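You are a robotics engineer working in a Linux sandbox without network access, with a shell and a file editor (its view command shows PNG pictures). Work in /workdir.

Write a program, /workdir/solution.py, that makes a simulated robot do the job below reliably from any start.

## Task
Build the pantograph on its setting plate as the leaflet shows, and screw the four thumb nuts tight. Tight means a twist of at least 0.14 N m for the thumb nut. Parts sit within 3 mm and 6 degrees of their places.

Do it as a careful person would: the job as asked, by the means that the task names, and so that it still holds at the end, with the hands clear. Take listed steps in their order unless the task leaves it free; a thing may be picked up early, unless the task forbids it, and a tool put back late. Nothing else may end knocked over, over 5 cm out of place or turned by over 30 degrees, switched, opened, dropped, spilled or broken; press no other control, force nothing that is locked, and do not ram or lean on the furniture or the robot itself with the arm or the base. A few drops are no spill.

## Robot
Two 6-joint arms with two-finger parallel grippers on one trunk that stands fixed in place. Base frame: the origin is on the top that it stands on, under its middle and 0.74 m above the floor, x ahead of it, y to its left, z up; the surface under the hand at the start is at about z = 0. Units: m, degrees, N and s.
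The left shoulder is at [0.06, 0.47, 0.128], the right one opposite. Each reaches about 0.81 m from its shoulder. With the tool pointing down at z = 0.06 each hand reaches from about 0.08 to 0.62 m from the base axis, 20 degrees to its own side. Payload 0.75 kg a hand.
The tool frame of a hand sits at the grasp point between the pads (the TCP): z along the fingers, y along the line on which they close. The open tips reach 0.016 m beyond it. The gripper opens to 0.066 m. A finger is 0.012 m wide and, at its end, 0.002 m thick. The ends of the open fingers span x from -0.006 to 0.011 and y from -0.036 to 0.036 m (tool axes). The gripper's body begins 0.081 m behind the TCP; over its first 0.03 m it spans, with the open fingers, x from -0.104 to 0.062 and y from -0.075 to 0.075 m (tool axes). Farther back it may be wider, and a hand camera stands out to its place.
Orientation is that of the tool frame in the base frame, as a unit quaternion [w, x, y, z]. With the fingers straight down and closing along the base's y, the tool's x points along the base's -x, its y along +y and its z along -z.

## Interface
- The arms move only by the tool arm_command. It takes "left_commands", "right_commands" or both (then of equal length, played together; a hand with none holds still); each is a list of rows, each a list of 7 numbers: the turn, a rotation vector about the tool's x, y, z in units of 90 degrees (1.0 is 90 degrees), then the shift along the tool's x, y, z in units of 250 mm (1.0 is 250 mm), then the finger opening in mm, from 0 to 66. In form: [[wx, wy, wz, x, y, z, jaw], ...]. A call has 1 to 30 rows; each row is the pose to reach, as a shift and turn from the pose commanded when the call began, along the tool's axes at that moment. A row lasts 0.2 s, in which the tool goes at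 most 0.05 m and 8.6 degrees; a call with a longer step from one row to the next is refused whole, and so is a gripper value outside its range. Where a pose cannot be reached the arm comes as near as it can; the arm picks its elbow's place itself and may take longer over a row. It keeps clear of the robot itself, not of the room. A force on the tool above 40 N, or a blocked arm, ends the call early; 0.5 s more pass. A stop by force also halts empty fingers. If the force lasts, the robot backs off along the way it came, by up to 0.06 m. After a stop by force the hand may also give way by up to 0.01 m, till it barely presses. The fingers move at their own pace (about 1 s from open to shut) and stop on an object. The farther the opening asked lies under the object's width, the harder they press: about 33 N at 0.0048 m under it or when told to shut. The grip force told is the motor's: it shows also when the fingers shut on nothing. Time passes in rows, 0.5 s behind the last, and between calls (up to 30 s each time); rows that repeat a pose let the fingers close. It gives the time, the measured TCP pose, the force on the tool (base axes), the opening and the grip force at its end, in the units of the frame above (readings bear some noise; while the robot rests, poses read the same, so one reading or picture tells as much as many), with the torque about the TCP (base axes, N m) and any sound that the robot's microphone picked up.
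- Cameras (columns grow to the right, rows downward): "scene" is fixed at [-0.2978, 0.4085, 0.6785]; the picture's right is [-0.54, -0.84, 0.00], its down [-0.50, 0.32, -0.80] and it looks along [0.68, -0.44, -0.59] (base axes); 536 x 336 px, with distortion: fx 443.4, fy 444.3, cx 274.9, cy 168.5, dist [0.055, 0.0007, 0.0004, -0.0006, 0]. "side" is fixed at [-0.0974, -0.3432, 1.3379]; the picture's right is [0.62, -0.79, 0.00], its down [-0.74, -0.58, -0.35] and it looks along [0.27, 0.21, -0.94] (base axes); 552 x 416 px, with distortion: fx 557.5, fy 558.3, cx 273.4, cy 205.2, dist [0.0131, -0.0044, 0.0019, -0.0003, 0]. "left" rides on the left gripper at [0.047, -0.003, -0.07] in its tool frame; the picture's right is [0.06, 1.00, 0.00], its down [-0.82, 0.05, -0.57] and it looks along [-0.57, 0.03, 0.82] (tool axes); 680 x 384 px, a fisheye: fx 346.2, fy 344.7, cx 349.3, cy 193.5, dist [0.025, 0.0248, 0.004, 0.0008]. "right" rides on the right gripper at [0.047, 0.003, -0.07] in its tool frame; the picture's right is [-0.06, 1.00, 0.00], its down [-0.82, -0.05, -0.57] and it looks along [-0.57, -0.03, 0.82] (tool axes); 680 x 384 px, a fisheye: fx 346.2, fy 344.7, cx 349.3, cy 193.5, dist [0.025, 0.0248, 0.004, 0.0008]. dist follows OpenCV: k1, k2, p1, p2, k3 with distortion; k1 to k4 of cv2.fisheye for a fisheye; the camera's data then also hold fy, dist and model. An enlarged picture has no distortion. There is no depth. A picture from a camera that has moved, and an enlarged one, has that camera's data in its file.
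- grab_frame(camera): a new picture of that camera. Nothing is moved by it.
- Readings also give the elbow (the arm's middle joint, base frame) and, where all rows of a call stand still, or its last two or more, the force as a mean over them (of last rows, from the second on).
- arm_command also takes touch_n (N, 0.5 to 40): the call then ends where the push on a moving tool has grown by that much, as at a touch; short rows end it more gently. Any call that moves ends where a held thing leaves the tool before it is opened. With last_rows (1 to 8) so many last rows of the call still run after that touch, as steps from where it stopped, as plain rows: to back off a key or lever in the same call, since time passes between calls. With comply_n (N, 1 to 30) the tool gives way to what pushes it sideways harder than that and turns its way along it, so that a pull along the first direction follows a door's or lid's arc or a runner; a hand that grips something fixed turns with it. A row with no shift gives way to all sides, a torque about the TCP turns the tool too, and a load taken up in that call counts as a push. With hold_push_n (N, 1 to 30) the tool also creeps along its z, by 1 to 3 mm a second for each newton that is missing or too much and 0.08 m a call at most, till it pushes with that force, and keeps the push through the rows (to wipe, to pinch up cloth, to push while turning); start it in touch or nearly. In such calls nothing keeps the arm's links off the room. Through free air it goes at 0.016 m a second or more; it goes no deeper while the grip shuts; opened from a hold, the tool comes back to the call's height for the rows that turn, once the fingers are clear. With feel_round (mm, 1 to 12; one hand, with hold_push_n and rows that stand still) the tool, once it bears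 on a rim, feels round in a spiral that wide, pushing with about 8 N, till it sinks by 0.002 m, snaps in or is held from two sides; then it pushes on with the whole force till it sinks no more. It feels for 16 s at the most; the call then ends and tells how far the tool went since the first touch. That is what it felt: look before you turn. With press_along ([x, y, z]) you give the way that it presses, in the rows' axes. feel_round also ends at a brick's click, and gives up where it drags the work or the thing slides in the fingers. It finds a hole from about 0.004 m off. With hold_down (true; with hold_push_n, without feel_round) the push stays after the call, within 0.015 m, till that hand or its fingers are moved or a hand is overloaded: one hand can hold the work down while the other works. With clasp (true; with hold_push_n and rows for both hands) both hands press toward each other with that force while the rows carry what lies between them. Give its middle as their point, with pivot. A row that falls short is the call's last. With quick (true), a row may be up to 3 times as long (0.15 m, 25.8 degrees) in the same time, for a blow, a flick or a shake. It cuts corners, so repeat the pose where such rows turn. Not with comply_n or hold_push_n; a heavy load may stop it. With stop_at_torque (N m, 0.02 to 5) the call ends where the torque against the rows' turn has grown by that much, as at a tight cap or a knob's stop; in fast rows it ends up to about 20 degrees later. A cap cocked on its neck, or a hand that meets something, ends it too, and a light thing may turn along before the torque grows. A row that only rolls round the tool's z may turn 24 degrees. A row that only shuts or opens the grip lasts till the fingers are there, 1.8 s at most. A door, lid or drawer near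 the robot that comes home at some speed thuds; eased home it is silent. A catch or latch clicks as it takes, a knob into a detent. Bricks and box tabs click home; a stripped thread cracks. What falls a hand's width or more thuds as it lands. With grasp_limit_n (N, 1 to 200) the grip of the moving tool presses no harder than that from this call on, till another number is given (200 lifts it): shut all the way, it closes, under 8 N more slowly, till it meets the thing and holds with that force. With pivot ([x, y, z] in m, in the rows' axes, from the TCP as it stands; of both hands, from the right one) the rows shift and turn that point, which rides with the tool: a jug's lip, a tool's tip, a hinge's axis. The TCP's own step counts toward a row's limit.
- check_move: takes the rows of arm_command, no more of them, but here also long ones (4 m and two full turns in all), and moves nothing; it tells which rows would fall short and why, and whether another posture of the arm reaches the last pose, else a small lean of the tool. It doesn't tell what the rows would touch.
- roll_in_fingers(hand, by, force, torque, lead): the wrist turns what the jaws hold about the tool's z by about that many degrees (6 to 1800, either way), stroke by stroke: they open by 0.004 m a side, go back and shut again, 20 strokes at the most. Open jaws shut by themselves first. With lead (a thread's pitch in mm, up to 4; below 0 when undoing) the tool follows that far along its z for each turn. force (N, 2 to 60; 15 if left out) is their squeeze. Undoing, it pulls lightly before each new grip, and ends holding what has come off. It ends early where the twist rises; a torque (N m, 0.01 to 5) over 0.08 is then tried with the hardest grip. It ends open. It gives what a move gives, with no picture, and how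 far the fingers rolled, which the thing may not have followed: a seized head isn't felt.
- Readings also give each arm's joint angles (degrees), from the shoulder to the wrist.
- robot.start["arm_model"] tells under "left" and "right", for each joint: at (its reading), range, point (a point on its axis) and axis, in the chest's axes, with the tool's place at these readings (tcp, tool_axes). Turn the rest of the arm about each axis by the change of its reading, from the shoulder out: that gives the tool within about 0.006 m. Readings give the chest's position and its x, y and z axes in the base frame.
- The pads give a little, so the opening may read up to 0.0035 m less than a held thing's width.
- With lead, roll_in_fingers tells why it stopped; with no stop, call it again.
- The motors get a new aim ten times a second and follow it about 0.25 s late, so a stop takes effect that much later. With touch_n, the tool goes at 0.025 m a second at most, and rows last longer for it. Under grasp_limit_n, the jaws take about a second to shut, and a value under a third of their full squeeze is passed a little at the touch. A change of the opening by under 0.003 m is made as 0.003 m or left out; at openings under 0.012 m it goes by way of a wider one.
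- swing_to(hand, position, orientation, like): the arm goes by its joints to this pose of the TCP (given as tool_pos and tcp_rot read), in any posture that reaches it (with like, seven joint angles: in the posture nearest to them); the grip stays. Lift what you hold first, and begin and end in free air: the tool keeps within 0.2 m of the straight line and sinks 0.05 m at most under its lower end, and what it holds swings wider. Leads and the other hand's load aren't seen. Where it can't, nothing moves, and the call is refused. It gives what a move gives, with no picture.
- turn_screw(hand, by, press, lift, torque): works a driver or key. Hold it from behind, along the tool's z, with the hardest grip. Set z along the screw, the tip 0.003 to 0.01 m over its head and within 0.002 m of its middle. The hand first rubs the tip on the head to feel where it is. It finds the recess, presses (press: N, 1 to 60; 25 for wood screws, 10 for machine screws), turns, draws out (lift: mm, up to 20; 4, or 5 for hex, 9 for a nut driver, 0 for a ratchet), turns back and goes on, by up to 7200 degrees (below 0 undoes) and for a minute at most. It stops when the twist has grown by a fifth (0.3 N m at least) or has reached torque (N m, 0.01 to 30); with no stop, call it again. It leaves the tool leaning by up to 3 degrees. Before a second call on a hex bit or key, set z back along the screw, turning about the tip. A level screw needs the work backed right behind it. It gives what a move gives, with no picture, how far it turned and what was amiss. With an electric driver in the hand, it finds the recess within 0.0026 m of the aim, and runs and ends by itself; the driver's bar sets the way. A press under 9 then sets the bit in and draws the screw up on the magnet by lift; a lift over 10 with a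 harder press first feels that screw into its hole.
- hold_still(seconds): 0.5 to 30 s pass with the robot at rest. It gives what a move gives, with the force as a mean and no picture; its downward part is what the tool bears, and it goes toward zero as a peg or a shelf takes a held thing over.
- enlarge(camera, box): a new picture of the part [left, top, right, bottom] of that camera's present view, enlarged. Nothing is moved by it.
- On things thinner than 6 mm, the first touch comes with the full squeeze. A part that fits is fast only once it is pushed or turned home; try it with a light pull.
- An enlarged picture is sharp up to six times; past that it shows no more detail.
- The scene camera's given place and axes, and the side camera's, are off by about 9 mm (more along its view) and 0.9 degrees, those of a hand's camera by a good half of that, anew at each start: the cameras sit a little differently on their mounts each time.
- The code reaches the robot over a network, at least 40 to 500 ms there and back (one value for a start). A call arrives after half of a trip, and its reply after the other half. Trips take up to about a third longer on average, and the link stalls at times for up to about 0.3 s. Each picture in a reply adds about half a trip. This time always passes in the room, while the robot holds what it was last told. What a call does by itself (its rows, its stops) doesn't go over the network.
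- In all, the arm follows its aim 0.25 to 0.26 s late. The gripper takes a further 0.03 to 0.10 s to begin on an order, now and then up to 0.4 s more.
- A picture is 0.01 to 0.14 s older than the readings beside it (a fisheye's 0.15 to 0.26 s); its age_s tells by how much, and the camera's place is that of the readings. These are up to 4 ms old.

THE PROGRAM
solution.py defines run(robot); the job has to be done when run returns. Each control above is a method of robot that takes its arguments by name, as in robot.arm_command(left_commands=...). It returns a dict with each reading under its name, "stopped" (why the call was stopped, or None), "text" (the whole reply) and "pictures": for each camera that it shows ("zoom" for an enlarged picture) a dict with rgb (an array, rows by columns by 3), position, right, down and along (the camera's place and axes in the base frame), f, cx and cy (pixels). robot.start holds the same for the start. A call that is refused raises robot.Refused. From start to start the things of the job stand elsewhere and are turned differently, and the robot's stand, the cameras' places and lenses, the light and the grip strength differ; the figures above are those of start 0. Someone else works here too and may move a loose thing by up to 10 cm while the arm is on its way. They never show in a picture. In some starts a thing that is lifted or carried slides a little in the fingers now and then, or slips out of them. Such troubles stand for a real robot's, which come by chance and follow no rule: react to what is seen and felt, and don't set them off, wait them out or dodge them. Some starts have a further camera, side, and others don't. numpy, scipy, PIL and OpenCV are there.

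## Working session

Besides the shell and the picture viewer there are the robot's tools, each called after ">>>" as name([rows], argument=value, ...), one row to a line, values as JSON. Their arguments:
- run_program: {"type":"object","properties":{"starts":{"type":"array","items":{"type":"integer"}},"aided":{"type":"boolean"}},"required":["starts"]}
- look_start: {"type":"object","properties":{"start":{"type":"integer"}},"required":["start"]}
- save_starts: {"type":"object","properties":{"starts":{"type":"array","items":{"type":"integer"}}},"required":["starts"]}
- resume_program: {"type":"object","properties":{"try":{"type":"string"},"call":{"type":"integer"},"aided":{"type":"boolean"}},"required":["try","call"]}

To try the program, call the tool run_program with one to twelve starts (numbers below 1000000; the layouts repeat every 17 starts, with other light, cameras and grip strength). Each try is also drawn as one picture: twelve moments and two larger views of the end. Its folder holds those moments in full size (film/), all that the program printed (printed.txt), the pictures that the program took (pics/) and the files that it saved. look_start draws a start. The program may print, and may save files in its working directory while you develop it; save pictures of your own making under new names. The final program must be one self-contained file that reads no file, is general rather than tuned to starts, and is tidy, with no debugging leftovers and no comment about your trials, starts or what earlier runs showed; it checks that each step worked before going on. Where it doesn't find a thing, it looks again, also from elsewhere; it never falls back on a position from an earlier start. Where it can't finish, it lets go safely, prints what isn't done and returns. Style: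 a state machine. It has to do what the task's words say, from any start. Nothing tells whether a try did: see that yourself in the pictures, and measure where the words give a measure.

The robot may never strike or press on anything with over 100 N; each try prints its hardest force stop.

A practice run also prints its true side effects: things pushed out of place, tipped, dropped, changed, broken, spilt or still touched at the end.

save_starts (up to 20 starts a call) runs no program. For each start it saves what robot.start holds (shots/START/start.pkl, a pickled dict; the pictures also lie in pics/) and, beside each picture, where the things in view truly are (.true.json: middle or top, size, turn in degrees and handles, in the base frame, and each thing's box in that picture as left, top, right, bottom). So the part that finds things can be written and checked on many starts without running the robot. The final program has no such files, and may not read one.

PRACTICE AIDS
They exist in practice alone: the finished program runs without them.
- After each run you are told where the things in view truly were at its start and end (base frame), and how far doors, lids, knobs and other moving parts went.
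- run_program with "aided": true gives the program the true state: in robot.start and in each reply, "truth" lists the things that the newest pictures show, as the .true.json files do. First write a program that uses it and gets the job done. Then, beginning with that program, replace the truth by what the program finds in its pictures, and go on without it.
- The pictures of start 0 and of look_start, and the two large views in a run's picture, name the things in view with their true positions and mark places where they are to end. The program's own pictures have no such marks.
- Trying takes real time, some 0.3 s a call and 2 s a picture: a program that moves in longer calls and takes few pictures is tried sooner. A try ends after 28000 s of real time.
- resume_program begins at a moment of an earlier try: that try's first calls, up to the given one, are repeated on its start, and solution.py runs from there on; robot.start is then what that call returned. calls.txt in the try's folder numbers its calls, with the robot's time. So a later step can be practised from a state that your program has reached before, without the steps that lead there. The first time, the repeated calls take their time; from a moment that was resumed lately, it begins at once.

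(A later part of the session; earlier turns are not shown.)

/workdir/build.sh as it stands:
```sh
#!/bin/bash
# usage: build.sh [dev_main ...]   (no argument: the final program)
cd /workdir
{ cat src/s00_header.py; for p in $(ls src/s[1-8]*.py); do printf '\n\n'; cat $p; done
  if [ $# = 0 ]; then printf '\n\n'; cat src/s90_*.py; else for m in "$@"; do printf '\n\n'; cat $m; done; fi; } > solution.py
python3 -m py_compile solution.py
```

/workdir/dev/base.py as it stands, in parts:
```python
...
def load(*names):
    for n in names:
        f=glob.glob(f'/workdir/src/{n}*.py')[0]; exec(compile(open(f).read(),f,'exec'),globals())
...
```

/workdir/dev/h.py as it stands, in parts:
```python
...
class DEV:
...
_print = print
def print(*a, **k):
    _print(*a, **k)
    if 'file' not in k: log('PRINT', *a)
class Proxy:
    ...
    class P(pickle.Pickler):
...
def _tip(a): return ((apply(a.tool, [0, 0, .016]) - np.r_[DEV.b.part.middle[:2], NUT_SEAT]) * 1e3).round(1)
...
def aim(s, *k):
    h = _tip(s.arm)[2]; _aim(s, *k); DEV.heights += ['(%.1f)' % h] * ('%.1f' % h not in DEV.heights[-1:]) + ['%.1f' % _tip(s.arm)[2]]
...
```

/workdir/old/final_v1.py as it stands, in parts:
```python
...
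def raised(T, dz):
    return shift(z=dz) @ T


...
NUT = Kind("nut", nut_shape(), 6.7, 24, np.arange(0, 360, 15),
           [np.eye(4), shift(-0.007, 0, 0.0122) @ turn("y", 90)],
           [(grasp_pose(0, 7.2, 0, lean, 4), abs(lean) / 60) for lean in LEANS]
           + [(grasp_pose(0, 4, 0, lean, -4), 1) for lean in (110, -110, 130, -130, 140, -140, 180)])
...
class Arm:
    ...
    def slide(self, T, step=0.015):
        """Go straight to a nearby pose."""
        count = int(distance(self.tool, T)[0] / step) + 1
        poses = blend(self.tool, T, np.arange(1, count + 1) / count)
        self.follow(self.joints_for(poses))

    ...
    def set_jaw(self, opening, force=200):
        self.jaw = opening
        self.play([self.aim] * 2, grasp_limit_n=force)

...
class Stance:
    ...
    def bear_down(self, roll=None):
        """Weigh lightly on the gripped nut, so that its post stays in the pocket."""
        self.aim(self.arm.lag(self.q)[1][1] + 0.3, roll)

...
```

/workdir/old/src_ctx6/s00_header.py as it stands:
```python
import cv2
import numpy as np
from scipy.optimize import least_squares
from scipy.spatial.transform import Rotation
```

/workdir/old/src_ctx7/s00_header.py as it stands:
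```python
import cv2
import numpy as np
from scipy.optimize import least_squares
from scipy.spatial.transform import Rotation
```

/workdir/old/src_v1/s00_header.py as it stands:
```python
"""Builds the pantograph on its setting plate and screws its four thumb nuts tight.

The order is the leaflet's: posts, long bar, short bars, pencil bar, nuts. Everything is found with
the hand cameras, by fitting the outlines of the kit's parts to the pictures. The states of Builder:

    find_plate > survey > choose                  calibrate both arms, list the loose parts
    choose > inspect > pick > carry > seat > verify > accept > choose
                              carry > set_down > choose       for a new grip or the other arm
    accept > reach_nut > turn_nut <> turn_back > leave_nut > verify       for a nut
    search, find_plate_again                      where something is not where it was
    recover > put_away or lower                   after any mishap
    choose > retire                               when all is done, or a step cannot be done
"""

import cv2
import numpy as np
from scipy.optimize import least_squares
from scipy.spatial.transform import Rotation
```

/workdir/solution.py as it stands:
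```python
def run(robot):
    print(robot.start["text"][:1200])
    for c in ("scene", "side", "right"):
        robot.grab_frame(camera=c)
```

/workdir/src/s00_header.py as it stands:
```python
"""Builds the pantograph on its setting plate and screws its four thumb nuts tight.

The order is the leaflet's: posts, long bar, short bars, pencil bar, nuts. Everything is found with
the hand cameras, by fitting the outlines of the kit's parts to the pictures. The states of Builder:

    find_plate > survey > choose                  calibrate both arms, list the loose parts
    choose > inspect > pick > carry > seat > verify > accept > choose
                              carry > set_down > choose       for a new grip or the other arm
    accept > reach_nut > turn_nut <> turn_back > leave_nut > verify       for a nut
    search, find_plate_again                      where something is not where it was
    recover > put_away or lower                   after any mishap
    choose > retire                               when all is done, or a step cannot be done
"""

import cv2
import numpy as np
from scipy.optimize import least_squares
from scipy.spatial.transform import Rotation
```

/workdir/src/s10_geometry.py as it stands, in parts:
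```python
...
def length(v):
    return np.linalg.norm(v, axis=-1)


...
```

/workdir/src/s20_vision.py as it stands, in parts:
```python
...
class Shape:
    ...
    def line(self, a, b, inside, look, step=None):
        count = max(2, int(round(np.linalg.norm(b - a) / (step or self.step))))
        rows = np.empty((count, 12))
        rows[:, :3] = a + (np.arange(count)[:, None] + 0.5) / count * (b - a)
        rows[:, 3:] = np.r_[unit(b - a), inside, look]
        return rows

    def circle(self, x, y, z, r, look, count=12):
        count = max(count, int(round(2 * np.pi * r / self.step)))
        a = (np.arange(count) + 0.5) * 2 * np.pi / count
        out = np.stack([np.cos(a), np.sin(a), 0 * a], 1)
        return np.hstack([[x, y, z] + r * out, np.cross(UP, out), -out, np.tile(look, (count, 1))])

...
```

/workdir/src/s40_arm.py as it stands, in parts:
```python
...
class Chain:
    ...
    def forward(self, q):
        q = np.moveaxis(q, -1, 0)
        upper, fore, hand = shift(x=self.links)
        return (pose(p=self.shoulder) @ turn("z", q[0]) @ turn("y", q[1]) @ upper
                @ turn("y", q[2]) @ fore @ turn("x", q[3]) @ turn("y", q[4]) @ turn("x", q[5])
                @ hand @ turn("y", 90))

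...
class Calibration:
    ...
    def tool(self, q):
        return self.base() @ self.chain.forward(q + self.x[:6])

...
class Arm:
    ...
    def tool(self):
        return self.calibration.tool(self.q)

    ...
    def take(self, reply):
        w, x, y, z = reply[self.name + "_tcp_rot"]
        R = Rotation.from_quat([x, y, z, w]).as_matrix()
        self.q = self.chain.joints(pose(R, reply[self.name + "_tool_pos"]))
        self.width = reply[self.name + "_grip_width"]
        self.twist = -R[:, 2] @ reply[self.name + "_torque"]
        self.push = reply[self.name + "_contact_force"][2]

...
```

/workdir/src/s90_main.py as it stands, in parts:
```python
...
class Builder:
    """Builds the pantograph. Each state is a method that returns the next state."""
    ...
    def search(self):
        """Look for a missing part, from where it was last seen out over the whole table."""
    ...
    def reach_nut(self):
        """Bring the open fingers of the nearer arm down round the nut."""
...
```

>>> resume_program(try="053_start12981", call=259)

```text
start 12981: the program ran to its end; ended at 387 s after 3 calls; force stops 1, the hardest at 46 N; side effects: panto post0 is still touched; picture: runs/055_start12981/film.png
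truly, at the start (base frame, m): long bar middle [0.373, 0.336, 0.035], turned -5.0 degrees; short bar middle [0.365, 0.241, 0.035], turned -5.0 degrees; pencil bar middle [0.434, 0.275, 0.041], turned -5.0 degrees; short bar middle [0.378, 0.384, 0.035], turned -5.0 degrees; joint post middle [0.249, -0.425, 0.011], turned 10.0 degrees; joint post middle [0.252, -0.188, 0.028], turned -133.0 degrees; joint post middle [0.428, -0.402, 0.028], turned 95.0 degrees; joint post middle [0.453, -0.356, 0.028], turned -25.0 degrees; thumb nut middle [0.133, -0.3, 0.006], turned 21.0 degrees; thumb nut middle [0.217, -0.289, 0.015], turned 75.0 degrees; thumb nut middle [0.171, -0.142, 0.01], turned -63.0 degrees; thumb nut middle [0.183, -0.2, 0.015], turned 153.0 degrees; setting plate middle [0.343, 0.007, 0.026], turned -95.0 degrees; pantograph board middle [0.343, 0.007, 0.016], turned -95.0 degrees; pantograph leaflet middle [0.61, -0.005, 0.133], turned -94.0 degrees
truly, at the end (base frame, m): long bar middle [0.373, 0.336, 0.035], turned -5.0 degrees; short bar middle [0.365, 0.242, 0.035], turned -5.0 degrees; pencil bar middle [0.434, 0.275, 0.041], turned -5.0 degrees; short bar middle [0.378, 0.384, 0.035], turned -5.0 degrees; joint post middle [0.264, -0.204, 0.02], turned -96.0 degrees; joint post middle [0.426, 0.0, 0.034], turned -95.0 degrees; joint post middle [0.35, 0.082, 0.034], turned 175.0 degrees; joint post middle [0.336, -0.067, 0.034], turned -5.0 degrees; thumb nut middle [0.133, -0.3, 0.006], turned 21.0 degrees; thumb nut middle [0.217, -0.289, 0.015], turned 75.0 degrees; thumb nut middle [0.171, -0.142, 0.01], turned -63.0 degrees; thumb nut middle [0.184, -0.2, 0.015], turned 153.0 degrees; setting plate middle [0.343, 0.007, 0.026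], turned -95.0 degrees; pantograph board middle [0.343, 0.008, 0.016], turned -95.0 degrees; pantograph leaflet middle [0.61, -0.005, 0.133], turned -94.0 degrees
time_s: 386.6
left_tool_pos: [0.299, 0.4995, 0.253]
left_tcp_rot: [0.004, 0.001, 1.0, 0.003]
left_contact_force: [-1.6, -1.1, -2.2]
left_torque: [0.05, -0.18, 0.0]
left_grip_width: 0.0659
left_grip_force: 0.0
left_joint angles: [-6.7, -22.6, 0.0, 107.8, -0.3, 94.2, -6.9]
left_elbow: [-0.0, 0.463, 0.4282]
right_tool_pos: [0.2599, -0.1928, 0.0322]
right_tcp_rot: [0.276, -0.01, 0.961, -0.008]
right_contact_force: [-1.2, -1.2, 7.3]
right_torque: [0.04, -0.22, 0.0]
right_grip_width: 0.021
right_grip_force: 24.0
right_joint angles: [71.4, 5.8, 0.0, 131.1, -47.4, 43.3, 105.7]
right_elbow: [0.0892, -0.385, 0.421]
chest position: [0.0002, -0.0002, 0.128]
chest axes: [[1.0, 0.0, 0.0001], [0.0, 1.0, -0.0001], [-0.0001, 0.0001, 1.0]]
stops so far: 1, the hardest at 46 N
```

```bash
cd /workdir && python3 - <<'E'
import glob,os
d='runs/053_start12981/'
pics=sorted([(int(os.path.basename(p).split('_')[0]),os.path.basename(p)) for p in glob.glob(d+'pics/*.png')])
pics=[p for p in pics if p[0]>0]
calls=[l.split() for l in open(d+'calls.txt')]
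pc=[c for c in calls if c[3] in('grab_frame','enlarge')]
print(len(pics),len(pc))
m={c[0]:p[1] for c,p in zip(pc,pics)}
prev=0
for c in calls[70:265]:
    t=float(c[1]); print(c[0],{'swing_to':'s','arm_command':'A'}.get(c[3],m.get(c[0])),'%.1f'%(t-prev),end=' | '); prev=t
E
```

```text
195 195
71 092_zoom.png 145.6 | 72 A 5.2 | 73 A 2.2 | 74 096_zoom.png 0.1 | 75 s 1.1 | 76 s 0.9 | 77 s 0.9 | 78 s 0.8 | 79 s 0.9 | 80 s 0.8 | 81 A 1.2 | 82 A 1.5 | 83 A 3.8 | 84 107_zoom.png 0.2 | 85 108_right.png 0.3 | 86 s 1.0 | 87 s 0.9 | 88 s 0.9 | 89 s 0.9 | 90 s 0.9 | 91 s 0.9 | 92 s 0.9 | 93 s 1.0 | 94 s 0.8 | 95 s 0.9 | 96 s 0.8 | 97 121_zoom.png 0.1 | 98 A 1.5 | 99 A 1.6 | 100 A 1.3 | 101 126_right.png 0.1 | 102 A 4.3 | 103 A 1.1 | 104 129_right.png 0.1 | 105 A 4.4 | 106 A 1.6 | 107 133_right.png 0.3 | 108 134_zoom.png 0.3 | 109 A 4.1 | 110 A 2.0 | 111 137_zoom.png 0.1 | 112 A 5.1 | 113 A 1.0 | 114 141_zoom.png 0.1 | 115 s 1.1 | 116 s 0.9 | 117 s 0.9 | 118 s 0.9 | 119 s 0.9 | 120 s 0.8 | 121 s 0.9 | 122 s 0.8 | 123 A 1.4 | 124 A 1.5 | 125 A 3.9 | 126 A 2.0 | 127 155_zoom.png 0.1 | 128 156_right.png 0.4 | 129 s 1.0 | 130 s 0.9 | 131 s 0.9 | 132 s 0.8 | 133 s 0.8 | 134 s 0.9 | 135 164_zoom.png 0.1 | 136 A 1.5 | 137 166_zoom.png 0.1 | 138 167_right.png 0.3 | 139 s 1.0 | 140 s 0.9 | 141 s 0.9 | 142 s 0.8 | 143 s 0.9 | 144 s 0.8 | 145 174_zoom.png 0.1 | 146 A 1.5 | 147 176_zoom.png 0.1 | 148 177_right.png 0.4 | 149 s 1.0 | 150 s 0.9 | 151 s 0.8 | 152 s 0.9 | 153 s 0.8 | 154 184_zoom.png 0.1 | 155 A 1.5 | 156 186_zoom.png 0.1 | 157 187_right.png 0.4 | 158 s 1.0 | 159 s 0.9 | 160 s 0.9 | 161 s 0.9 | 162 s 0.8 | 163 s 0.9 | 164 s 0.9 | 165 s 0.8 | 166 s 0.8 | 167 s 0.9 | 168 198_zoom.png 0.1 | 169 A 1.5 | 170 A 1.4 | 171 A 2.3 | 172 203_right.png 0.2 | 173 A 3.8 | 174 205_right.png 0.1 |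 175 A 4.4 | 176 A 0.9 | 177 209_right.png 0.1 | 178 210_zoom.png 0.4 | 179 A 3.4 | 180 212_zoom.png 0.1 | 181 A 4.9 | 182 A 3.8 | 183 A 1.0 | 184 217_zoom.png 0.2 | 185 s 1.1 | 186 s 0.9 | 187 s 0.8 | 188 s 0.9 | 189 s 0.8 | 190 s 0.9 | 191 A 1.2 | 192 A 1.4 | 193 A 3.7 | 194 227_zoom.png 0.1 | 195 228_right.png 0.4 | 196 s 1.0 | 197 s 0.9 | 198 s 0.9 | 199 s 0.9 | 200 s 0.8 | 201 s 0.9 | 202 s 0.8 | 203 237_zoom.png 0.1 | 204 A 1.5 | 205 A 1.4 | 206 A 1.8 | 207 241_right.png 0.2 | 208 A 4.1 | 209 A 1.8 | 210 244_right.png 0.1 | 211 A 4.0 | 212 247_right.png 0.1 | 213 248_zoom.png 0.4 | 214 A 4.1 | 215 A 1.2 | 216 251_zoom.png 0.1 | 217 A 6.6 | 218 A 3.8 | 219 A 1.0 | 220 256_zoom.png 0.2 | 221 s 1.1 | 222 s 0.9 | 223 s 1.0 | 224 s 0.9 | 225 s 0.9 | 226 s 1.4 | 227 A 1.0 | 228 A 1.5 | 229 A 4.0 | 230 A 2.5 | 231 267_right.png 0.1 | 232 268_zoom.png 0.4 | 233 A 4.0 | 234 A 2.0 | 235 272_zoom.png 0.2 | 236 A 5.2 | 237 274_zoom.png 0.1 | 238 s 1.2 | 239 s 0.9 | 240 s 0.9 | 241 s 0.9 | 242 s 0.9 | 243 s 0.9 | 244 s 0.8 | 245 A 1.2 | 246 A 1.5 | 247 A 3.9 | 248 A 3.9 | 249 A 3.8 | 250 288_zoom.png 0.2 | 251 s 1.1 | 252 s 0.9 | 253 s 0.8 | 254 s 0.9 | 255 s 0.8 | 256 s 0.9 | 257 s 0.8 | 258 s 0.8 | 259 s 0.9 | 260 A 1.2 | 261 A 1.4 | 262 A 2.5 | 263 302_right.png 0.2 | 264 303_zoom.png 1.0 | 265 A 4.1 | 
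```

>>> resume_program(try="053_start12981", call=225)

```text
start 12981: the program ran to its end; ended at 336 s after 3 calls; force stops 0; side effects: none; picture: runs/056_start12981/film.png
truly, at the start (base frame, m): long bar middle [0.373, 0.336, 0.035], turned -5.0 degrees; short bar middle [0.365, 0.241, 0.035], turned -5.0 degrees; pencil bar middle [0.434, 0.275, 0.041], turned -5.0 degrees; short bar middle [0.378, 0.384, 0.035], turned -5.0 degrees; joint post middle [0.249, -0.425, 0.011], turned 10.0 degrees; joint post middle [0.252, -0.188, 0.028], turned -133.0 degrees; joint post middle [0.428, -0.402, 0.028], turned 95.0 degrees; joint post middle [0.453, -0.356, 0.028], turned -25.0 degrees; thumb nut middle [0.133, -0.3, 0.006], turned 21.0 degrees; thumb nut middle [0.217, -0.289, 0.015], turned 75.0 degrees; thumb nut middle [0.171, -0.142, 0.01], turned -63.0 degrees; thumb nut middle [0.183, -0.2, 0.015], turned 153.0 degrees; setting plate middle [0.343, 0.007, 0.026], turned -95.0 degrees; pantograph board middle [0.343, 0.007, 0.016], turned -95.0 degrees; pantograph leaflet middle [0.61, -0.005, 0.133], turned -94.0 degrees
truly, at the end (base frame, m): long bar middle [0.373, 0.336, 0.035], turned -5.0 degrees; short bar middle [0.365, 0.242, 0.035], turned -5.0 degrees; pencil bar middle [0.434, 0.275, 0.041], turned -5.0 degrees; short bar middle [0.378, 0.384, 0.035], turned -5.0 degrees; joint post middle [0.247, -0.425, 0.011], turned 10.0 degrees; joint post middle [0.426, 0.0, 0.034], turned -95.0 degrees; joint post middle [0.35, 0.082, 0.034], turned 175.0 degrees; joint post middle [0.336, -0.067, 0.034], turned -5.0 degrees; thumb nut middle [0.133, -0.3, 0.006], turned 21.0 degrees; thumb nut middle [0.217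, -0.289, 0.015], turned 75.0 degrees; thumb nut middle [0.171, -0.142, 0.01], turned -63.0 degrees; thumb nut middle [0.183, -0.2, 0.015], turned 153.0 degrees; setting plate middle [0.343, 0.007, 0.026], turned -95.0 degrees
time_s: 335.3
left_tool_pos: [0.299, 0.4995, 0.2531]
left_tcp_rot: [0.004, 0.001, 1.0, 0.003]
left_contact_force: [5.2, -0.3, 2.1]
left_torque: [0.05, -0.2, 0.0]
left_grip_width: 0.0659
left_grip_force: 0.0
left_joint angles: [-6.8, -22.6, 0.0, 107.8, -0.3, 94.3, -6.9]
left_elbow: [-0.0, 0.463, 0.4282]
right_tool_pos: [0.249, -0.4303, 0.0374]
right_tcp_rot: [-0.256, 0.553, 0.762, 0.219]
right_contact_force: [-1.1, 0.5, -4.8]
right_torque: [-0.19, -0.07, -0.02]
right_grip_width: 0.034
right_grip_force: 0.0
right_joint angles: [-20.9, -1.7, 0.0, 144.0, 34.7, 66.8, 28.6]
right_elbow: [0.1072, -0.488, 0.43]
chest position: [0.0002, -0.0002, 0.128]
chest axes: [[1.0, 0.0, 0.0], [0.0, 1.0, 0.0], [0.0, 0.0, 1.0]]
```

>>> resume_program(try="053_start12981", call=226)

```text
start 12981: the program ran to its end; ended at 337 s after 3 calls; force stops 1, the hardest at 46 N; side effects: panto post0 is still touched; picture: runs/057_start12981/film.png
truly, at the start (base frame, m): long bar middle [0.373, 0.336, 0.035], turned -5.0 degrees; short bar middle [0.365, 0.241, 0.035], turned -5.0 degrees; pencil bar middle [0.434, 0.275, 0.041], turned -5.0 degrees; short bar middle [0.378, 0.384, 0.035], turned -5.0 degrees; joint post middle [0.249, -0.425, 0.011], turned 10.0 degrees; joint post middle [0.252, -0.188, 0.028], turned -133.0 degrees; joint post middle [0.428, -0.402, 0.028], turned 95.0 degrees; joint post middle [0.453, -0.356, 0.028], turned -25.0 degrees; thumb nut middle [0.133, -0.3, 0.006], turned 21.0 degrees; thumb nut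 middle [0.217, -0.289, 0.015], turned 75.0 degrees; thumb nut middle [0.171, -0.142, 0.01], turned -63.0 degrees; thumb nut middle [0.183, -0.2, 0.015], turned 153.0 degrees; setting plate middle [0.343, 0.007, 0.026], turned -95.0 degrees; pantograph board middle [0.343, 0.007, 0.016], turned -95.0 degrees; pantograph leaflet middle [0.61, -0.005, 0.133], turned -94.0 degrees
truly, at the end (base frame, m): long bar middle [0.373, 0.336, 0.035], turned -5.0 degrees; short bar middle [0.365, 0.242, 0.035], turned -5.0 degrees; pencil bar middle [0.434, 0.275, 0.041], turned -5.0 degrees; short bar middle [0.378, 0.384, 0.035], turned -5.0 degrees; joint post middle [0.247, -0.425, 0.012], turned 8.0 degrees; joint post middle [0.426, 0.0, 0.034], turned -95.0 degrees; joint post middle [0.35, 0.082, 0.034], turned 175.0 degrees; joint post middle [0.336, -0.067, 0.034], turned -5.0 degrees; thumb nut middle [0.133, -0.3, 0.006], turned 21.0 degrees; thumb nut middle [0.217, -0.289, 0.015], turned 75.0 degrees; thumb nut middle [0.171, -0.142, 0.01], turned -63.0 degrees; thumb nut middle [0.183, -0.2, 0.015], turned 153.0 degrees; setting plate middle [0.343, 0.007, 0.026], turned -95.0 degrees
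time_s: 336.7
left_tool_pos: [0.299, 0.4994, 0.253]
left_tcp_rot: [0.004, 0.001, 1.0, 0.003]
left_contact_force: [-1.6, -1.1, -2.3]
left_torque: [0.05, -0.18, 0.0]
left_grip_width: 0.0659
left_grip_force: 0.0
left_joint angles: [-6.7, -22.6, 0.0, 107.8, -0.3, 94.2, -6.9]
left_elbow: [-0.0, 0.463, 0.4282]
right_tool_pos: [0.2448, -0.4319, 0.0305]
right_tcp_rot: [-0.255, 0.577, 0.748, 0.207]
right_contact_force: [0.6, -2.2, 3.0]
right_torque: [-0.16, 0.04, 0.0]
right_grip_width: 0.0342
right_grip_force: 0.2
right_joint angles: [-21.1, -1.5, 0.0, 145.3, 34.4, 64.8, 31.1]
right_elbow: [0.1082, -0.489, 0.429]
chest position: [0.0002, -0.0002, 0.128]
chest axes: [[1.0, 0.0, 0.0001], [0.0, 1.0, -0.0001], [-0.0001, 0.0001, 1.0]]
stops so far: 1, the hardest at 46 N
stopped (right hand): the force on the tool passed its limit at 46 N (the readings are from after the stop); the commanded pose is now the measured one
```

```bash
cd /workdir; ls runs/047_start245/ | grep state_ | tail -3; tail -2 runs/047_start245/calls.txt; diff <(sed -n '/^STROKE_ANGLE/,/^# ---.*state machine/p' runs/047_start245/solution.py) <(sed -n '/^STROKE_ANGLE/,/^# ---.*state machine/p' old/final_v1.py)
cat > dev/undo.py <<'E'
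def test(b):
    for job in [j for j in b.jobs if j.kind is NUT][::-1]:
        b.job, b.part = job, job.part
        b.reach_nut()
        arm, st = b.arm, b.stance
        st.aim(0, -90)
        arm.set_jaw(0, 200)
        st.bear_down()
        roll, out = arm.q[5], []
        for k in range(30):
            roll -= 2.0
            st.bear_down(roll)
            out.append('%.2f' % -arm.twist)
        _print(job.name, ' '.join(out))
        st.aim(); arm.set_jaw(NUT.opening); arm.slide(raised(arm.tool, 0.035))
Builder.test = test
DEV.first = 'test'; DEV.pics = False
E
./build.sh src/s90_main.py dev/h.py dev/undo.py
```

```text
state_0917_accept.pkl
state_0917_choose.pkl
state_0917_retire.pkl
918 1606.8 s arm_command
919 1609.8 s arm_command
```

>>> resume_program(try="047_start245", call=917)

```text
start 245: the program ran to its end; ended at 1848 s after 203 calls; force stops 0; side effects: none; picture: runs/058_start245/film.png
truly, at the start (base frame, m): long bar middle [0.33, 0.373, 0.035], turned 1.0 degrees; short bar middle [0.332, 0.278, 0.035], turned 1.0 degrees; pencil bar middle [0.319, 0.325, 0.043], turned 1.0 degrees; short bar middle [0.329, 0.421, 0.035], turned 1.0 degrees; joint post middle [0.196, -0.191, 0.028], turned -174.0 degrees; joint post middle [0.327, -0.332, 0.028], turned 170.0 degrees; joint post middle [0.478, -0.335, 0.028], turned 16.0 degrees; joint post middle [0.349, -0.188, 0.028], turned -154.0 degrees; thumb nut middle [0.25, -0.333, 0.015], turned 105.0 degrees; thumb nut middle [0.138, -0.23, 0.006], turned -76.0 degrees; thumb nut middle [0.369, -0.34, 0.015], turned -126.0 degrees; thumb nut middle [0.408, -0.158, 0.015], turned -178.0 degrees; setting plate middle [0.336, 0.043, 0.026], turned -89.0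 degrees; pantograph board middle [0.336, 0.043, 0.016], turned -89.0 degrees; pantograph leaflet middle [0.611, 0.07, 0.133], turned -87.0 degrees
truly, at the end (base frame, m): long bar middle [0.334, 0.119, 0.035], turned -41.0 degrees; short bar middle [0.294, 0.005, 0.034], turned -42.0 degrees; pencil bar middle [0.336, -0.031, 0.05], turned -137.0 degrees; short bar middle [0.293, 0.08, 0.041], turned -136.0 degrees; joint post middle [0.334, 0.119, 0.034], turned -178.0 degrees; joint post middle [0.336, -0.032, 0.034], turned -179.0 degrees; joint post middle [0.252, 0.042, 0.034], turned 92.0 degrees; joint post middle [0.419, 0.045, 0.034], turned -87.0 degrees; thumb nut middle [0.419, 0.045, 0.051], turned 150.0 degrees; thumb nut middle [0.336, -0.032, 0.051], turned -45.0 degrees; thumb nut middle [0.252, 0.042, 0.051], turned -31.0 degrees; thumb nut middle [0.334, 0.119, 0.051], turned -107.0 degrees; setting plate middle [0.335, 0.044, 0.026], turned -89.0 degrees; pantograph board middle [0.336, 0.043, 0.016], turned -89.0 degrees; pantograph leaflet middle [0.611, 0.07, 0.133], turned -87.0 degrees
nut A -0.03 0.01 0.04 0.07 0.09 0.10 0.17 0.24 0.27 0.25 0.24 0.19 0.20 0.15 0.10 0.11 0.05 0.06 0.07 0.04 0.02 0.01 0.01 0.03 -0.02 0.01 -0.01 0.02 0.00 0.02
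nut D 0.01 0.09 -0.05 0.01 0.01 0.05 0.06 0.12 0.23 0.31 0.35 0.28 0.20 0.18 0.18 0.12 0.08 0.09 0.04 0.02 -0.00 0.02 -0.01 0.01 0.02 0.04 -0.00 0.03 0.07 0.04
nut B 0.00 0.00 0.16 0.18 0.17 0.16 0.15 0.13 0.12 0.10 0.03 0.01 0.03 0.00 0.05 0.08 0.07 0.07 0.09 0.04 0.03 0.04 0.07 0.05 0.04 0.01 0.07 0.02 0.03 0.07
nut C -0.02 0.10 0.18 0.16 0.08 0.04 -0.00 0.10 0.10 0.17 0.20 0.24 0.24 0.19 0.23 0.19 0.19 0.14 0.14 0.11 0.08 0.05 0.08 0.04 0.07 -0.01 0.06 0.04 0.04 0.06
The pantograph is built and its nuts are tight.
```

```bash
cd /workdir; f=$(ls shots/0/pics/*.true.json | head -1); python3 -c "
import json,sys
d=json.load(open('$f'))
for t in (d if isinstance(d,list) else d.get('things',d)):
    if 'nut' in str(t)[:60] or 'post' in str(t)[:60]: print(t)
" | head -4; grep -n -A400 "nut B" runs/047_start245/log.txt | grep -B14 -m1 "leave_nut" | cut -c1-200; sed -n 120,200p dev/h.py
```

```text
{'name': 'joint post', 'centre': [0.221, -0.201, 0.024], 'size': [0.022, 0.022, 0.038], 'yaw': -130.0, 'tilt': 31, 'foot_top_z': [-0.001, 0.048], 'box': [-32, -75, -24, -62]}
{'name': 'joint post', 'centre': [0.497, -0.295, 0.028], 'size': [0.022, 0.022, 0.038], 'yaw': 8.0, 'tilt': 0, 'foot_top_z': [0.009, 0.048], 'box': [-24, 174, 5, 202]}
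{'name': 'joint post', 'centre': [0.353, -0.448, 0.028], 'size': [0.022, 0.022, 0.038], 'yaw': 46.0, 'tilt': 0, 'foot_top_z': [0.009, 0.048]}
{'name': 'joint post', 'centre': [0.298, -0.264, 0.028], 'size': [0.022, 0.022, 0.038], 'yaw': -164.0, 'tilt': 0, 'foot_top_z': [0.009, 0.048], 'box': [-59, 11, -46, 34]}
301-[ 1058 #611]   refit nut sup 0.86 n 93 moved [-0.41  0.48  0.15] [0.17 0.09 0.  ]
302:[ 1058 #611] turn_nut nut B left w 35.5
303-[ 1066 #614]   roll [ 0.3 -0.1  8. ] -> [-0.1  0.1  7.5] by 307  w 22.9 21.8 g 15.5 Mz -0.01 0.03 
304-[ 1070 #616]   stroke (6.3) 20.3 22.3 17.8 9.0 6.0 7.9 | (7.9) 8.0 (7.5) 6.9 [-0.4  0.1] lean 0.6 j2 37 screwed 4.10
305:[ 1070 #616] turn_back nut B left w 35.9
306-[ 1082 #625]   refit nut sup 0.81 n 93 moved [-0.17  0.06  0.2 ] [ 0.42  0.2  -0.  ]
307:[ 1082 #625] turn_nut nut B left w 35.9
308-[ 1090 #628]   roll [0.2 0.4 3. ] -> [ 0.2 -0.3  2.1] by 251  w 22.6 21.8 g 15.7 Mz 0.0 0.05 
309-[ 1093 #630]   stroke (6.7) 20.9 23.3 16.5 9.2 8.6 7.8 2.8 3.2 | (3.1) 3.0 (2.1) 2.1 [-0.9  0.4] lean 0.1 j2 37 screwed 4.66
310:[ 1093 #630] turn_back nut B left w 35.9
311-[ 1102 #637]   refit nut sup 0.81 n 93 moved [ 0.2  -0.14  0.19] [0.16 0.27 0.  ]
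312:[ 1102 #637] turn_nut nut B left w 35.9
313-[ 1112 #645]   draw [-0.5  0.6  5.2] -> [0.7 0.6 4.7] w 23.3 11:0.05/5.2 22:0.01/5.2 34:0.03/5.0 46:0.09/4.5 54:0.15/4.6 60:0.30/4.7
314-[ 1115 #647]   stroke (2.0) 17.1 17.2 11.7 10.0 5.7 5.1 | (5.1) 5.2 (4.7) 4.5 [-0.9  0.3] lean 0.4 j2 37 screwed 4.75
315:[ 1115 #647] leave_nut nut B left w 36.3
        log('  fit_bar', kind.name, 'sup %.2f n %d' % (f.support, f.count), show(T), '->', show(f.T)); overlay(views, kind.shape, f.T, others, 'bar')
    return f

_let_go = Builder.let_go
def let_go(b):
    log('  letgo', (b.part.T - b.place)[:3, 3] * 1e3); _let_go(b)
Builder.let_go = let_go
def _tip(a): return ((apply(a.tool, [0, 0, .016]) - np.r_[DEV.b.part.middle[:2], NUT_SEAT]) * 1e3).round(1)
_roll = Arm.roll
def roll(a, *k):
    t0, w0, j = _tip(a), a.width, a.q[5]; m0 = DEV.last[a.name + '_torque'][2]; r = _roll(a, *k); L = DEV.last
    log('  roll', t0, '->', _tip(a), 'by %.0f' % (a.q[5] - j), 'MET' if r else '', 'w %.1f %.1f' % (w0 * 1e3, a.width * 1e3), 'g', L[a.name + '_grip_force'], 'Mz', m0, L[a.name + '_torque'][2], L.get('sound', ''))
    return r
Arm.roll = roll

_draw_tight, _aim = Stance.draw_tight, Stance.aim
def draw_tight(s, nut):
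    a = s.arm; out = []; t0 = _tip(a); j = a.q[5]
    def f(s, *k): _aim(s, *k); out.append('%.0f:%.2f/%.1f' % (a.q[5] - j, a.twist, _tip(a)[2]))
    Stance.aim = f
    try: r = _draw_tight(s, nut)
    finally: Stance.aim = aim; log('  draw', t0, '->', _tip(a), 'w %.1f' % (a.width * 1e3), ' '.join(out[-9:]))
    return r
DEV.heights = []
def aim(s, *k):
    h = _tip(s.arm)[2]; _aim(s, *k); DEV.heights += ['(%.1f)' % h] * ('%.1f' % h not in DEV.heights[-1:]) + ['%.1f' % _tip(s.arm)[2]]
Stance.draw_tight, Stance.aim = draw_tight, aim
_turn_nut = Builder.turn_nut
def turn_nut(b):
    a = b.arm; t0 = _tip(a); DEV.heights.append('|'); r = _turn_nut(b)
    log('  stroke', ' '.join(DEV.heights), t0[:2], 'lean %.1f j2 %.0f' % (angle_between(a.tool[:3, 2], -UP), a.q[2]), 'screwed %.2f' % (b.job.screwed * 1e3)); DEV.heights = []; return r
Builder.turn_nut = turn_nut
_feel = Arm.feel_round
def feel_round(a, r):
    p, t, _aj = a.tool[:3, 3], DEV.t, a.aim_joints
    def aj(q): print('  felt', (a.tool[:3, 3] - p) * 1e3, 'in %.0f s' % (DEV.t - t), DEV.last[a.name + '_contact_force'], (DEV.last['stopped'] or '')[30:90]); _aj(q)
    a.aim_joints = aj
    try: _feel(a, r)
    finally: del a.aim_joints
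Arm.feel_round = feel_round
```

```bash
cd /workdir && python3 - <<'E'
import glob,re
for f in sorted(glob.glob('runs/04[67]_start*/log.txt')):
    name=''
    for l in open(f):
        m=re.search(r'turn_nut (nut \w) (\w)',l)
        if m: name=m.group(1)[-1]+m.group(2)
        if ' draw ' in l:
            p=re.findall(r'(-?\d+):(-?[\d.]+)/',l)
            if p and float(p[-1][1])>.12: print(f.split('/')[1][9:],name,re.search(r'\[[^#]*\] -> \[.*?\]',l[14:]).group(0),' '.join('%s:%s'%(a,b[1:]) for a,b in p[-6:]))
E
```

```text
221 Cr [ 0.  -0.   5.8] -> [-0.7  1.   5.7] 26:.24 29:.21 32:.10 41:.01 52:.15 58:.28
221 Br [ 0.  -0.5  5.9] -> [ 1.1 -0.9  3.6] 21:.12 30:.02 40:.20 44:.23 46:.24 48:.32
221 Dr [0.3 0.7 5.1] -> [0.7 0.  4.2] 63:.06 73:.16 78:.24 80:.24 83:.27 85:.32
221 Al [ 0.4 -0.4  5.4] -> [ 0.4 -0.7  5.2] 36:.03 48:0.03 59:.15 65:.18 69:.19 72:.30
239 Cr [0.4 0.6 5.4] -> [0.4 0.6 5.2] 23:.06 33:.06 43:.21 45:.19 49:.22 52:.29
239 Br [ 0.5 -0.5  6.2] -> [-0.8  1.2  4.7] 50:.00 61:.20 64:.23 67:.24 69:.25 71:.30
239 Dr [0.3 0.9 6.2] -> [0.2 1.1 6.2] 67:.26 70:.23 72:.21 76:.07 86:.01 97:.29
239 Al [-0.1  0.3  4.6] -> [2.4 1.1 4.7] 53:.22 57:.14 64:.08 72:.19 76:.24 78:.29
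242 Cr [0.7 0.6 3.7] -> [0.5 0.4 3.7] 10:.23 12:.23 14:.28
242 Bl [-0.4  0.3  4.7] -> [-0.4 -0.1  4. ] 15:.21 18:.19 23:.10 31:.17 36:.26 38:.28
242 Dr [0.2 0.1 6.1] -> [0.2 0.9 5.6] 59:.24 61:.19 66:.11 73:.20 77:.23 79:.28
242 Al [0.5 0.1 4.7] -> [1.2 0.4 4.8] 46:.02 57:.21 60:.19 64:.23 66:.27 69:.28
243 Cr [-0.1  0.   6.2] -> [0.  0.6 6.2] 23:.09 32:.06 42:.14 48:.18 53:.23 55:.29
243 Bl [ 0.3 -0.2  6.1] -> [ 0.6 -0.1  5.3] 25:.26 28:.21 32:.12 40:.05 50:.23 52:.28
243 Dr [-0.5 -0.4  3.4] -> [-1.3  0.8  4.6] 33:.07 44:0.01 55:.14 61:.20 65:.26 67:.29
243 Al [0.2 0.4 5.8] -> [1.2 0.4 5.6] 11:.23 13:.14 20:.07 31:.07 39:.26 41:.28
250 Cr [0.6 0.9 5.3] -> [-0.1  1.2  4.1] 38:.18 43:.08 52:.16 57:.20 60:.19 64:.34
250 Bl [ 0.5 -0.1  5.7] -> [-1.9 -1.3  4.5] 23:.08 32:.20 36:.12 43:.14 50:.11 58:.20
250 Bl [-0.3 -1.7  4.4] -> [-0.6 -2.1  3.7] 11:.16 16:.24 18:.25 21:.27 23:.26 25:.30
250 Dr [-0.  -0.1  3.6] -> [-1.9  1.4  3.6] 17:.19 21:.22 24:.13 31:.05 41:.20 44:.28
250 Al [ 0.2 -0.   5.3] -> [1.  0.2 5. ] 23:.07 32:.14 39:.21 42:.21 45:.24 47:.30
252 Cr [-0.1  0.8  4.3] -> [-0.2  2.   3.8] 36:.00 48:.01 59:.10 67:.15 73:.19 76:.31
252 Bl [ 0.2 -0.6  7. ] -> [-0.2 -1.1  6.5] 17:.26 20:.21 22:.24 25:.15 32:.04 42:.29
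252 Dr [0.3 0.5 5.5] -> [0.6 0.2 5. ] 78:.26 81:.20 85:.11 93:.17 97:.25 100:.28
252 Al [0.1 0.1 4.9] -> [0.9 0.7 5. ] 12:.03 23:.09 32:.15 38:.21 40:.27 43:.31
245 Cr [0.7 1.2 6.6] -> [0.7 0.4 6.3] 22:.02 34:.01 46:.02 57:.11 65:.22 67:.28
245 Bl [-0.5  0.6  5.2] -> [0.7 0.6 4.7] 11:.05 22:.01 34:.03 46:.09 54:.15 60:.30
245 Dr [0.2 0.9 4.7] -> [0.2 0.6 4.7] 42:.19 45:.20 48:.21 51:.25 54:.26 56:.31
245 Al [0.2 0.2 5.6] -> [0.5 0.1 5.5] 74:.26 77:.19 81:.06 92:.06 101:.23 104:.34
253 Cr [0.  0.6 4.8] -> [0.7 0.4 4.6] 31:.10 39:.11 47:.01 59:.15 65:.17 69:.29
253 Br [0.7 0.7 5.4] -> [ 1.5 -0.3  5.2] 42:.17 47:.03 58:.14 64:.26 67:.24 69:.27
253 Dr [0.3 0.5 5.8] -> [0.1 0.4 5.8] 24:0.03 35:.09 43:.18 48:.19 52:.23 54:.29
253 Ar [0.2 0.5 6.1] -> [0.1 0.5 5.7] 23:.17 28:.23 30:.24 32:.26 35:.26 37:.29
265 Cr [0.3 0.4 4.8] -> [-0.6  0.9  4.9] 65:.07 75:.18 79:.23 81:.23 83:.24 86:.29
265 Bl [-0.1 -1.2  5.4] -> [ 0.1 -0.6  4.7] 33:.01 44:.13 51:.17 56:.16 60:.22 63:.29
265 Dr [-0.3  0.2  5. ] -> [0.6 0.2 4.6] 46:.19 49:.21 53:.10 62:.03 73:.26 75:.30
265 Al [ 1.  -0.9  5. ] -> [-0.5 -1.9  4.7] 48:.19 53:.09 62:.11 69:.21 72:.25 75:.28
268 Cr [0.3 1.  4.5] -> [1.  0.4 4.2] 32:.12 40:.22 42:.10 52:.02 63:.20 66:.27
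268 Br [1.4 1.3 7.3] -> [ 3.1 -0.7  4.5] 43:.26 45:.24 48:.27 50:.25 53:.26 55:.20
268 Br [0.3 0.3 4.5] -> [0.4 0.4 4.5] 8:.31
268 Dr [0.9 1.5 4.8] -> [1.4 0.4 4.4] 74:.09 83:.08 93:.13 99:.21 102:.25 105:.28
268 Al [ 0.2 -1.2  5.2] -> [ 0.  -0.5  4.2] 43:.17 48:.25 51:.23 53:.26 56:.23 58:.28
271 Cr [0.8 0.7 5.3] -> [1.1 0.2 5.1] 36:.02 47:.09 56:.23 58:.17 63:.24 65:.28
271 Bl [-0.9  0.9  4. ] -> [1.1 0.6 3. ] 51:.10 60:.10 67:.25 70:.27 72:.27 75:.31
271 Dr [0.8 0.5 4.5] -> [0.6 0.3 4.4] 52:.08 62:.14 68:.19 71:.25 74:.22 76:.30
271 Al [-0.5 -0.1  4.5] -> [0.6 0.2 4.6] 24:.03 36:.01 47:.16 52:.21 54:.22 57:.29
88 Cr [0.9 0.7 4.4] -> [1.  0.5 4.3] 12:0.00 24:0.02 35:.09 44:.12 51:.16 56:.30
88 Br [-0.1 -0.6  5.4] -> [-0.  -0.4  5.3] 11:.10 19:.17 24:.25 26:.32
```

```bash
cd /workdir && cat > dev/undo.py <<'E'
def test(b):
    data = {}
    for job in [j for j in b.jobs if j.kind is NUT][::-1]:
        b.job, b.part = job, job.part
        b.reach_nut()
        arm, st = b.arm, b.stance
        def sample(tag):
            tw = [arm.twist]; F = DEV.last[arm.name + '_contact_force']
            for _ in range(2):
                arm.take(b.robot.hold_still(seconds=0.5)); tw.append(arm.twist)
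            g = DEV.last[arm.name + '_grip_force']
            b.robot.grab_frame(camera=arm.name)
            p = arm.chain.forward(arm.q)[:2, 3]
            near = lambda n: min([t for t in DEV.truth if t['name'] == n], key=lambda t: length(np.array(t['centre'][:2]) - p))
            n, s = near('thumb nut'), near('joint post')
            data.setdefault(job.name, []).append([tag, arm.q[5], n['yaw'], s['yaw'], *tw, arm.width * 1e3, g, *_tip(arm), *F])
            return np.mean(tw)
        st.aim(0, -60); sample(0)
        for way, most in ((-1, 22), (1, 45)):
            arm.set_jaw(0, 200); st.bear_down()
            roll, place = arm.q[5], arm.tool[:2, 3]
            for k in range(most):
                roll += 3 * way
                st.bear_down(roll)
                if sample(way) > 0.43 or length(arm.tool[:2, 3] - place) > 3 * MM: break
            st.aim(); arm.set_jaw(NUT.opening)
        sample(0)
        arm.slide(raised(arm.tool, 0.035))
        pickle.dump(data, open('undo.pkl', 'wb'))
Builder.test = test
DEV.first = 'test'; DEV.pics = False
E
./build.sh src/s90_main.py dev/h.py dev/undo.py
cat > dev/undo_plot.py <<'E'
import pickle,sys,numpy as np,cv2,glob
rows=[]
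for f in sys.argv[1:]:
    d=pickle.load(open(glob.glob(f+'/**/undo.pkl',recursive=True)[0],'rb')); ims=[]
    for n,a in sorted(d.items()):
        a=np.array(a,float); rel=-(a[:,2]-a[:,3]); rel=(rel-rel[0]+180)%360-180
        tw=a[:,4:7].mean(1)
        im=np.full((300,360,3),255,np.uint8); P=lambda x,y:(int(240+x*3.2),int(270-y*520))
        for y in (0,.1,.2,.3,.4): cv2.line(im,P(-75,y),P(40,y),(220,220,220)); cv2.putText(im,str(y),P(-75,y),0,.35,(0,0,0))
        for x in range(-70,40,10): cv2.line(im,P(x,0),P(x,.5),(220,220,220) if x else (0,0,0)); cv2.putText(im,str(x),P(x-3,-.04),0,.3,(0,0,0))
        for t,x,y in zip(a[:,0],rel,tw):
            if t: cv2.circle(im,P(x,t*y),2,(255,0,0) if t<0 else (0,0,255),-1)
        cv2.putText(im,f[-8:]+' '+n+' g%.0f'%a[1,8],(30,14),0,.45,(0,0,0)); ims.append(im)
        print(f,n,'noise %.3f'%np.sqrt(a[:,4:7].var(1,ddof=1).mean()),'first-later %.3f'%((a[:,4]-a[:,5:7].mean(1))*a[:,0])[np.abs(tw)>.15].mean())
    rows.append(np.hstack(ims+[np.full((300,360,3),255,np.uint8)]*(4-len(ims))))
cv2.imwrite('undo.png',np.vstack(rows))
E
```

```text
(no output)
```

>>> resume_program(try="047_start245", call=917, aided=true)

```text
start 245: the program ran to its end; ended at 2667 s after 1001 calls; force stops 0; side effects: none; picture: runs/059_start245/film.png
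truly, at the start (base frame, m): long bar middle [0.33, 0.373, 0.035], turned 1.0 degrees; short bar middle [0.332, 0.278, 0.035], turned 1.0 degrees; pencil bar middle [0.319, 0.325, 0.043], turned 1.0 degrees; short bar middle [0.329, 0.421, 0.035], turned 1.0 degrees; joint post middle [0.196, -0.191, 0.028], turned -174.0 degrees; joint post middle [0.327, -0.332, 0.028], turned 170.0 degrees; joint post middle [0.478, -0.335, 0.028], turned 16.0 degrees; joint post middle [0.349, -0.188, 0.028], turned -154.0 degrees; thumb nut middle [0.25, -0.333, 0.015], turned 105.0 degrees; thumb nut middle [0.138, -0.23, 0.006], turned -76.0 degrees; thumb nut middle [0.369, -0.34, 0.015], turned -126.0 degrees; thumb nut middle [0.408, -0.158, 0.015], turned -178.0 degrees; setting plate middle [0.336, 0.043, 0.026], turned -89.0 degrees; pantograph board middle [0.336, 0.043, 0.016], turned -89.0 degrees; pantograph leaflet middle [0.611, 0.07, 0.133], turned -87.0 degrees
truly, at the end (base frame, m): long bar middle [0.337, 0.118, 0.035], turned -41.0 degrees; short bar middle [0.296, 0.005, 0.034], turned -41.0 degrees; pencil bar middle [0.339, -0.032, 0.05], turned -137.0 degrees; short bar middle [0.295, 0.08, 0.041], turned -138.0 degrees; joint post middle [0.337, 0.118, 0.034], turned -179.0 degrees; joint post middle [0.339, -0.032, 0.034], turned -180.0 degrees; joint post middle [0.254, 0.042, 0.034], turned 90.0 degrees; joint post middle [0.421, 0.045, 0.034], turned -89.0 degrees; thumb nut middle [0.421, 0.045, 0.051], turned 81.0 degrees; thumb nut middle [0.339, -0.032, 0.051], turned -93.0 degrees; thumb nut middle [0.254, 0.042, 0.051], turned -82.0 degrees; thumb nut middle [0.337, 0.118, 0.051], turned -158.0 degrees; setting plate middle [0.338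, 0.043, 0.026], turned -89.0 degrees; pantograph board middle [0.337, 0.043, 0.016], turned -89.0 degrees; pantograph leaflet middle [0.611, 0.07, 0.133], turned -87.0 degrees
The pantograph is built and its nuts are tight.
```

```bash
cd /workdir; python3 dev/undo_plot.py runs/059_start245; grep -i -E "sound|crack" runs/059_start245/log.txt | head
```

```text
runs/059_start245 nut A noise 0.022 first-later 0.004
runs/059_start245 nut B noise 0.030 first-later 0.001
runs/059_start245 nut C noise 0.020 first-later 0.004
runs/059_start245 nut D noise 0.024 first-later 0.001
```

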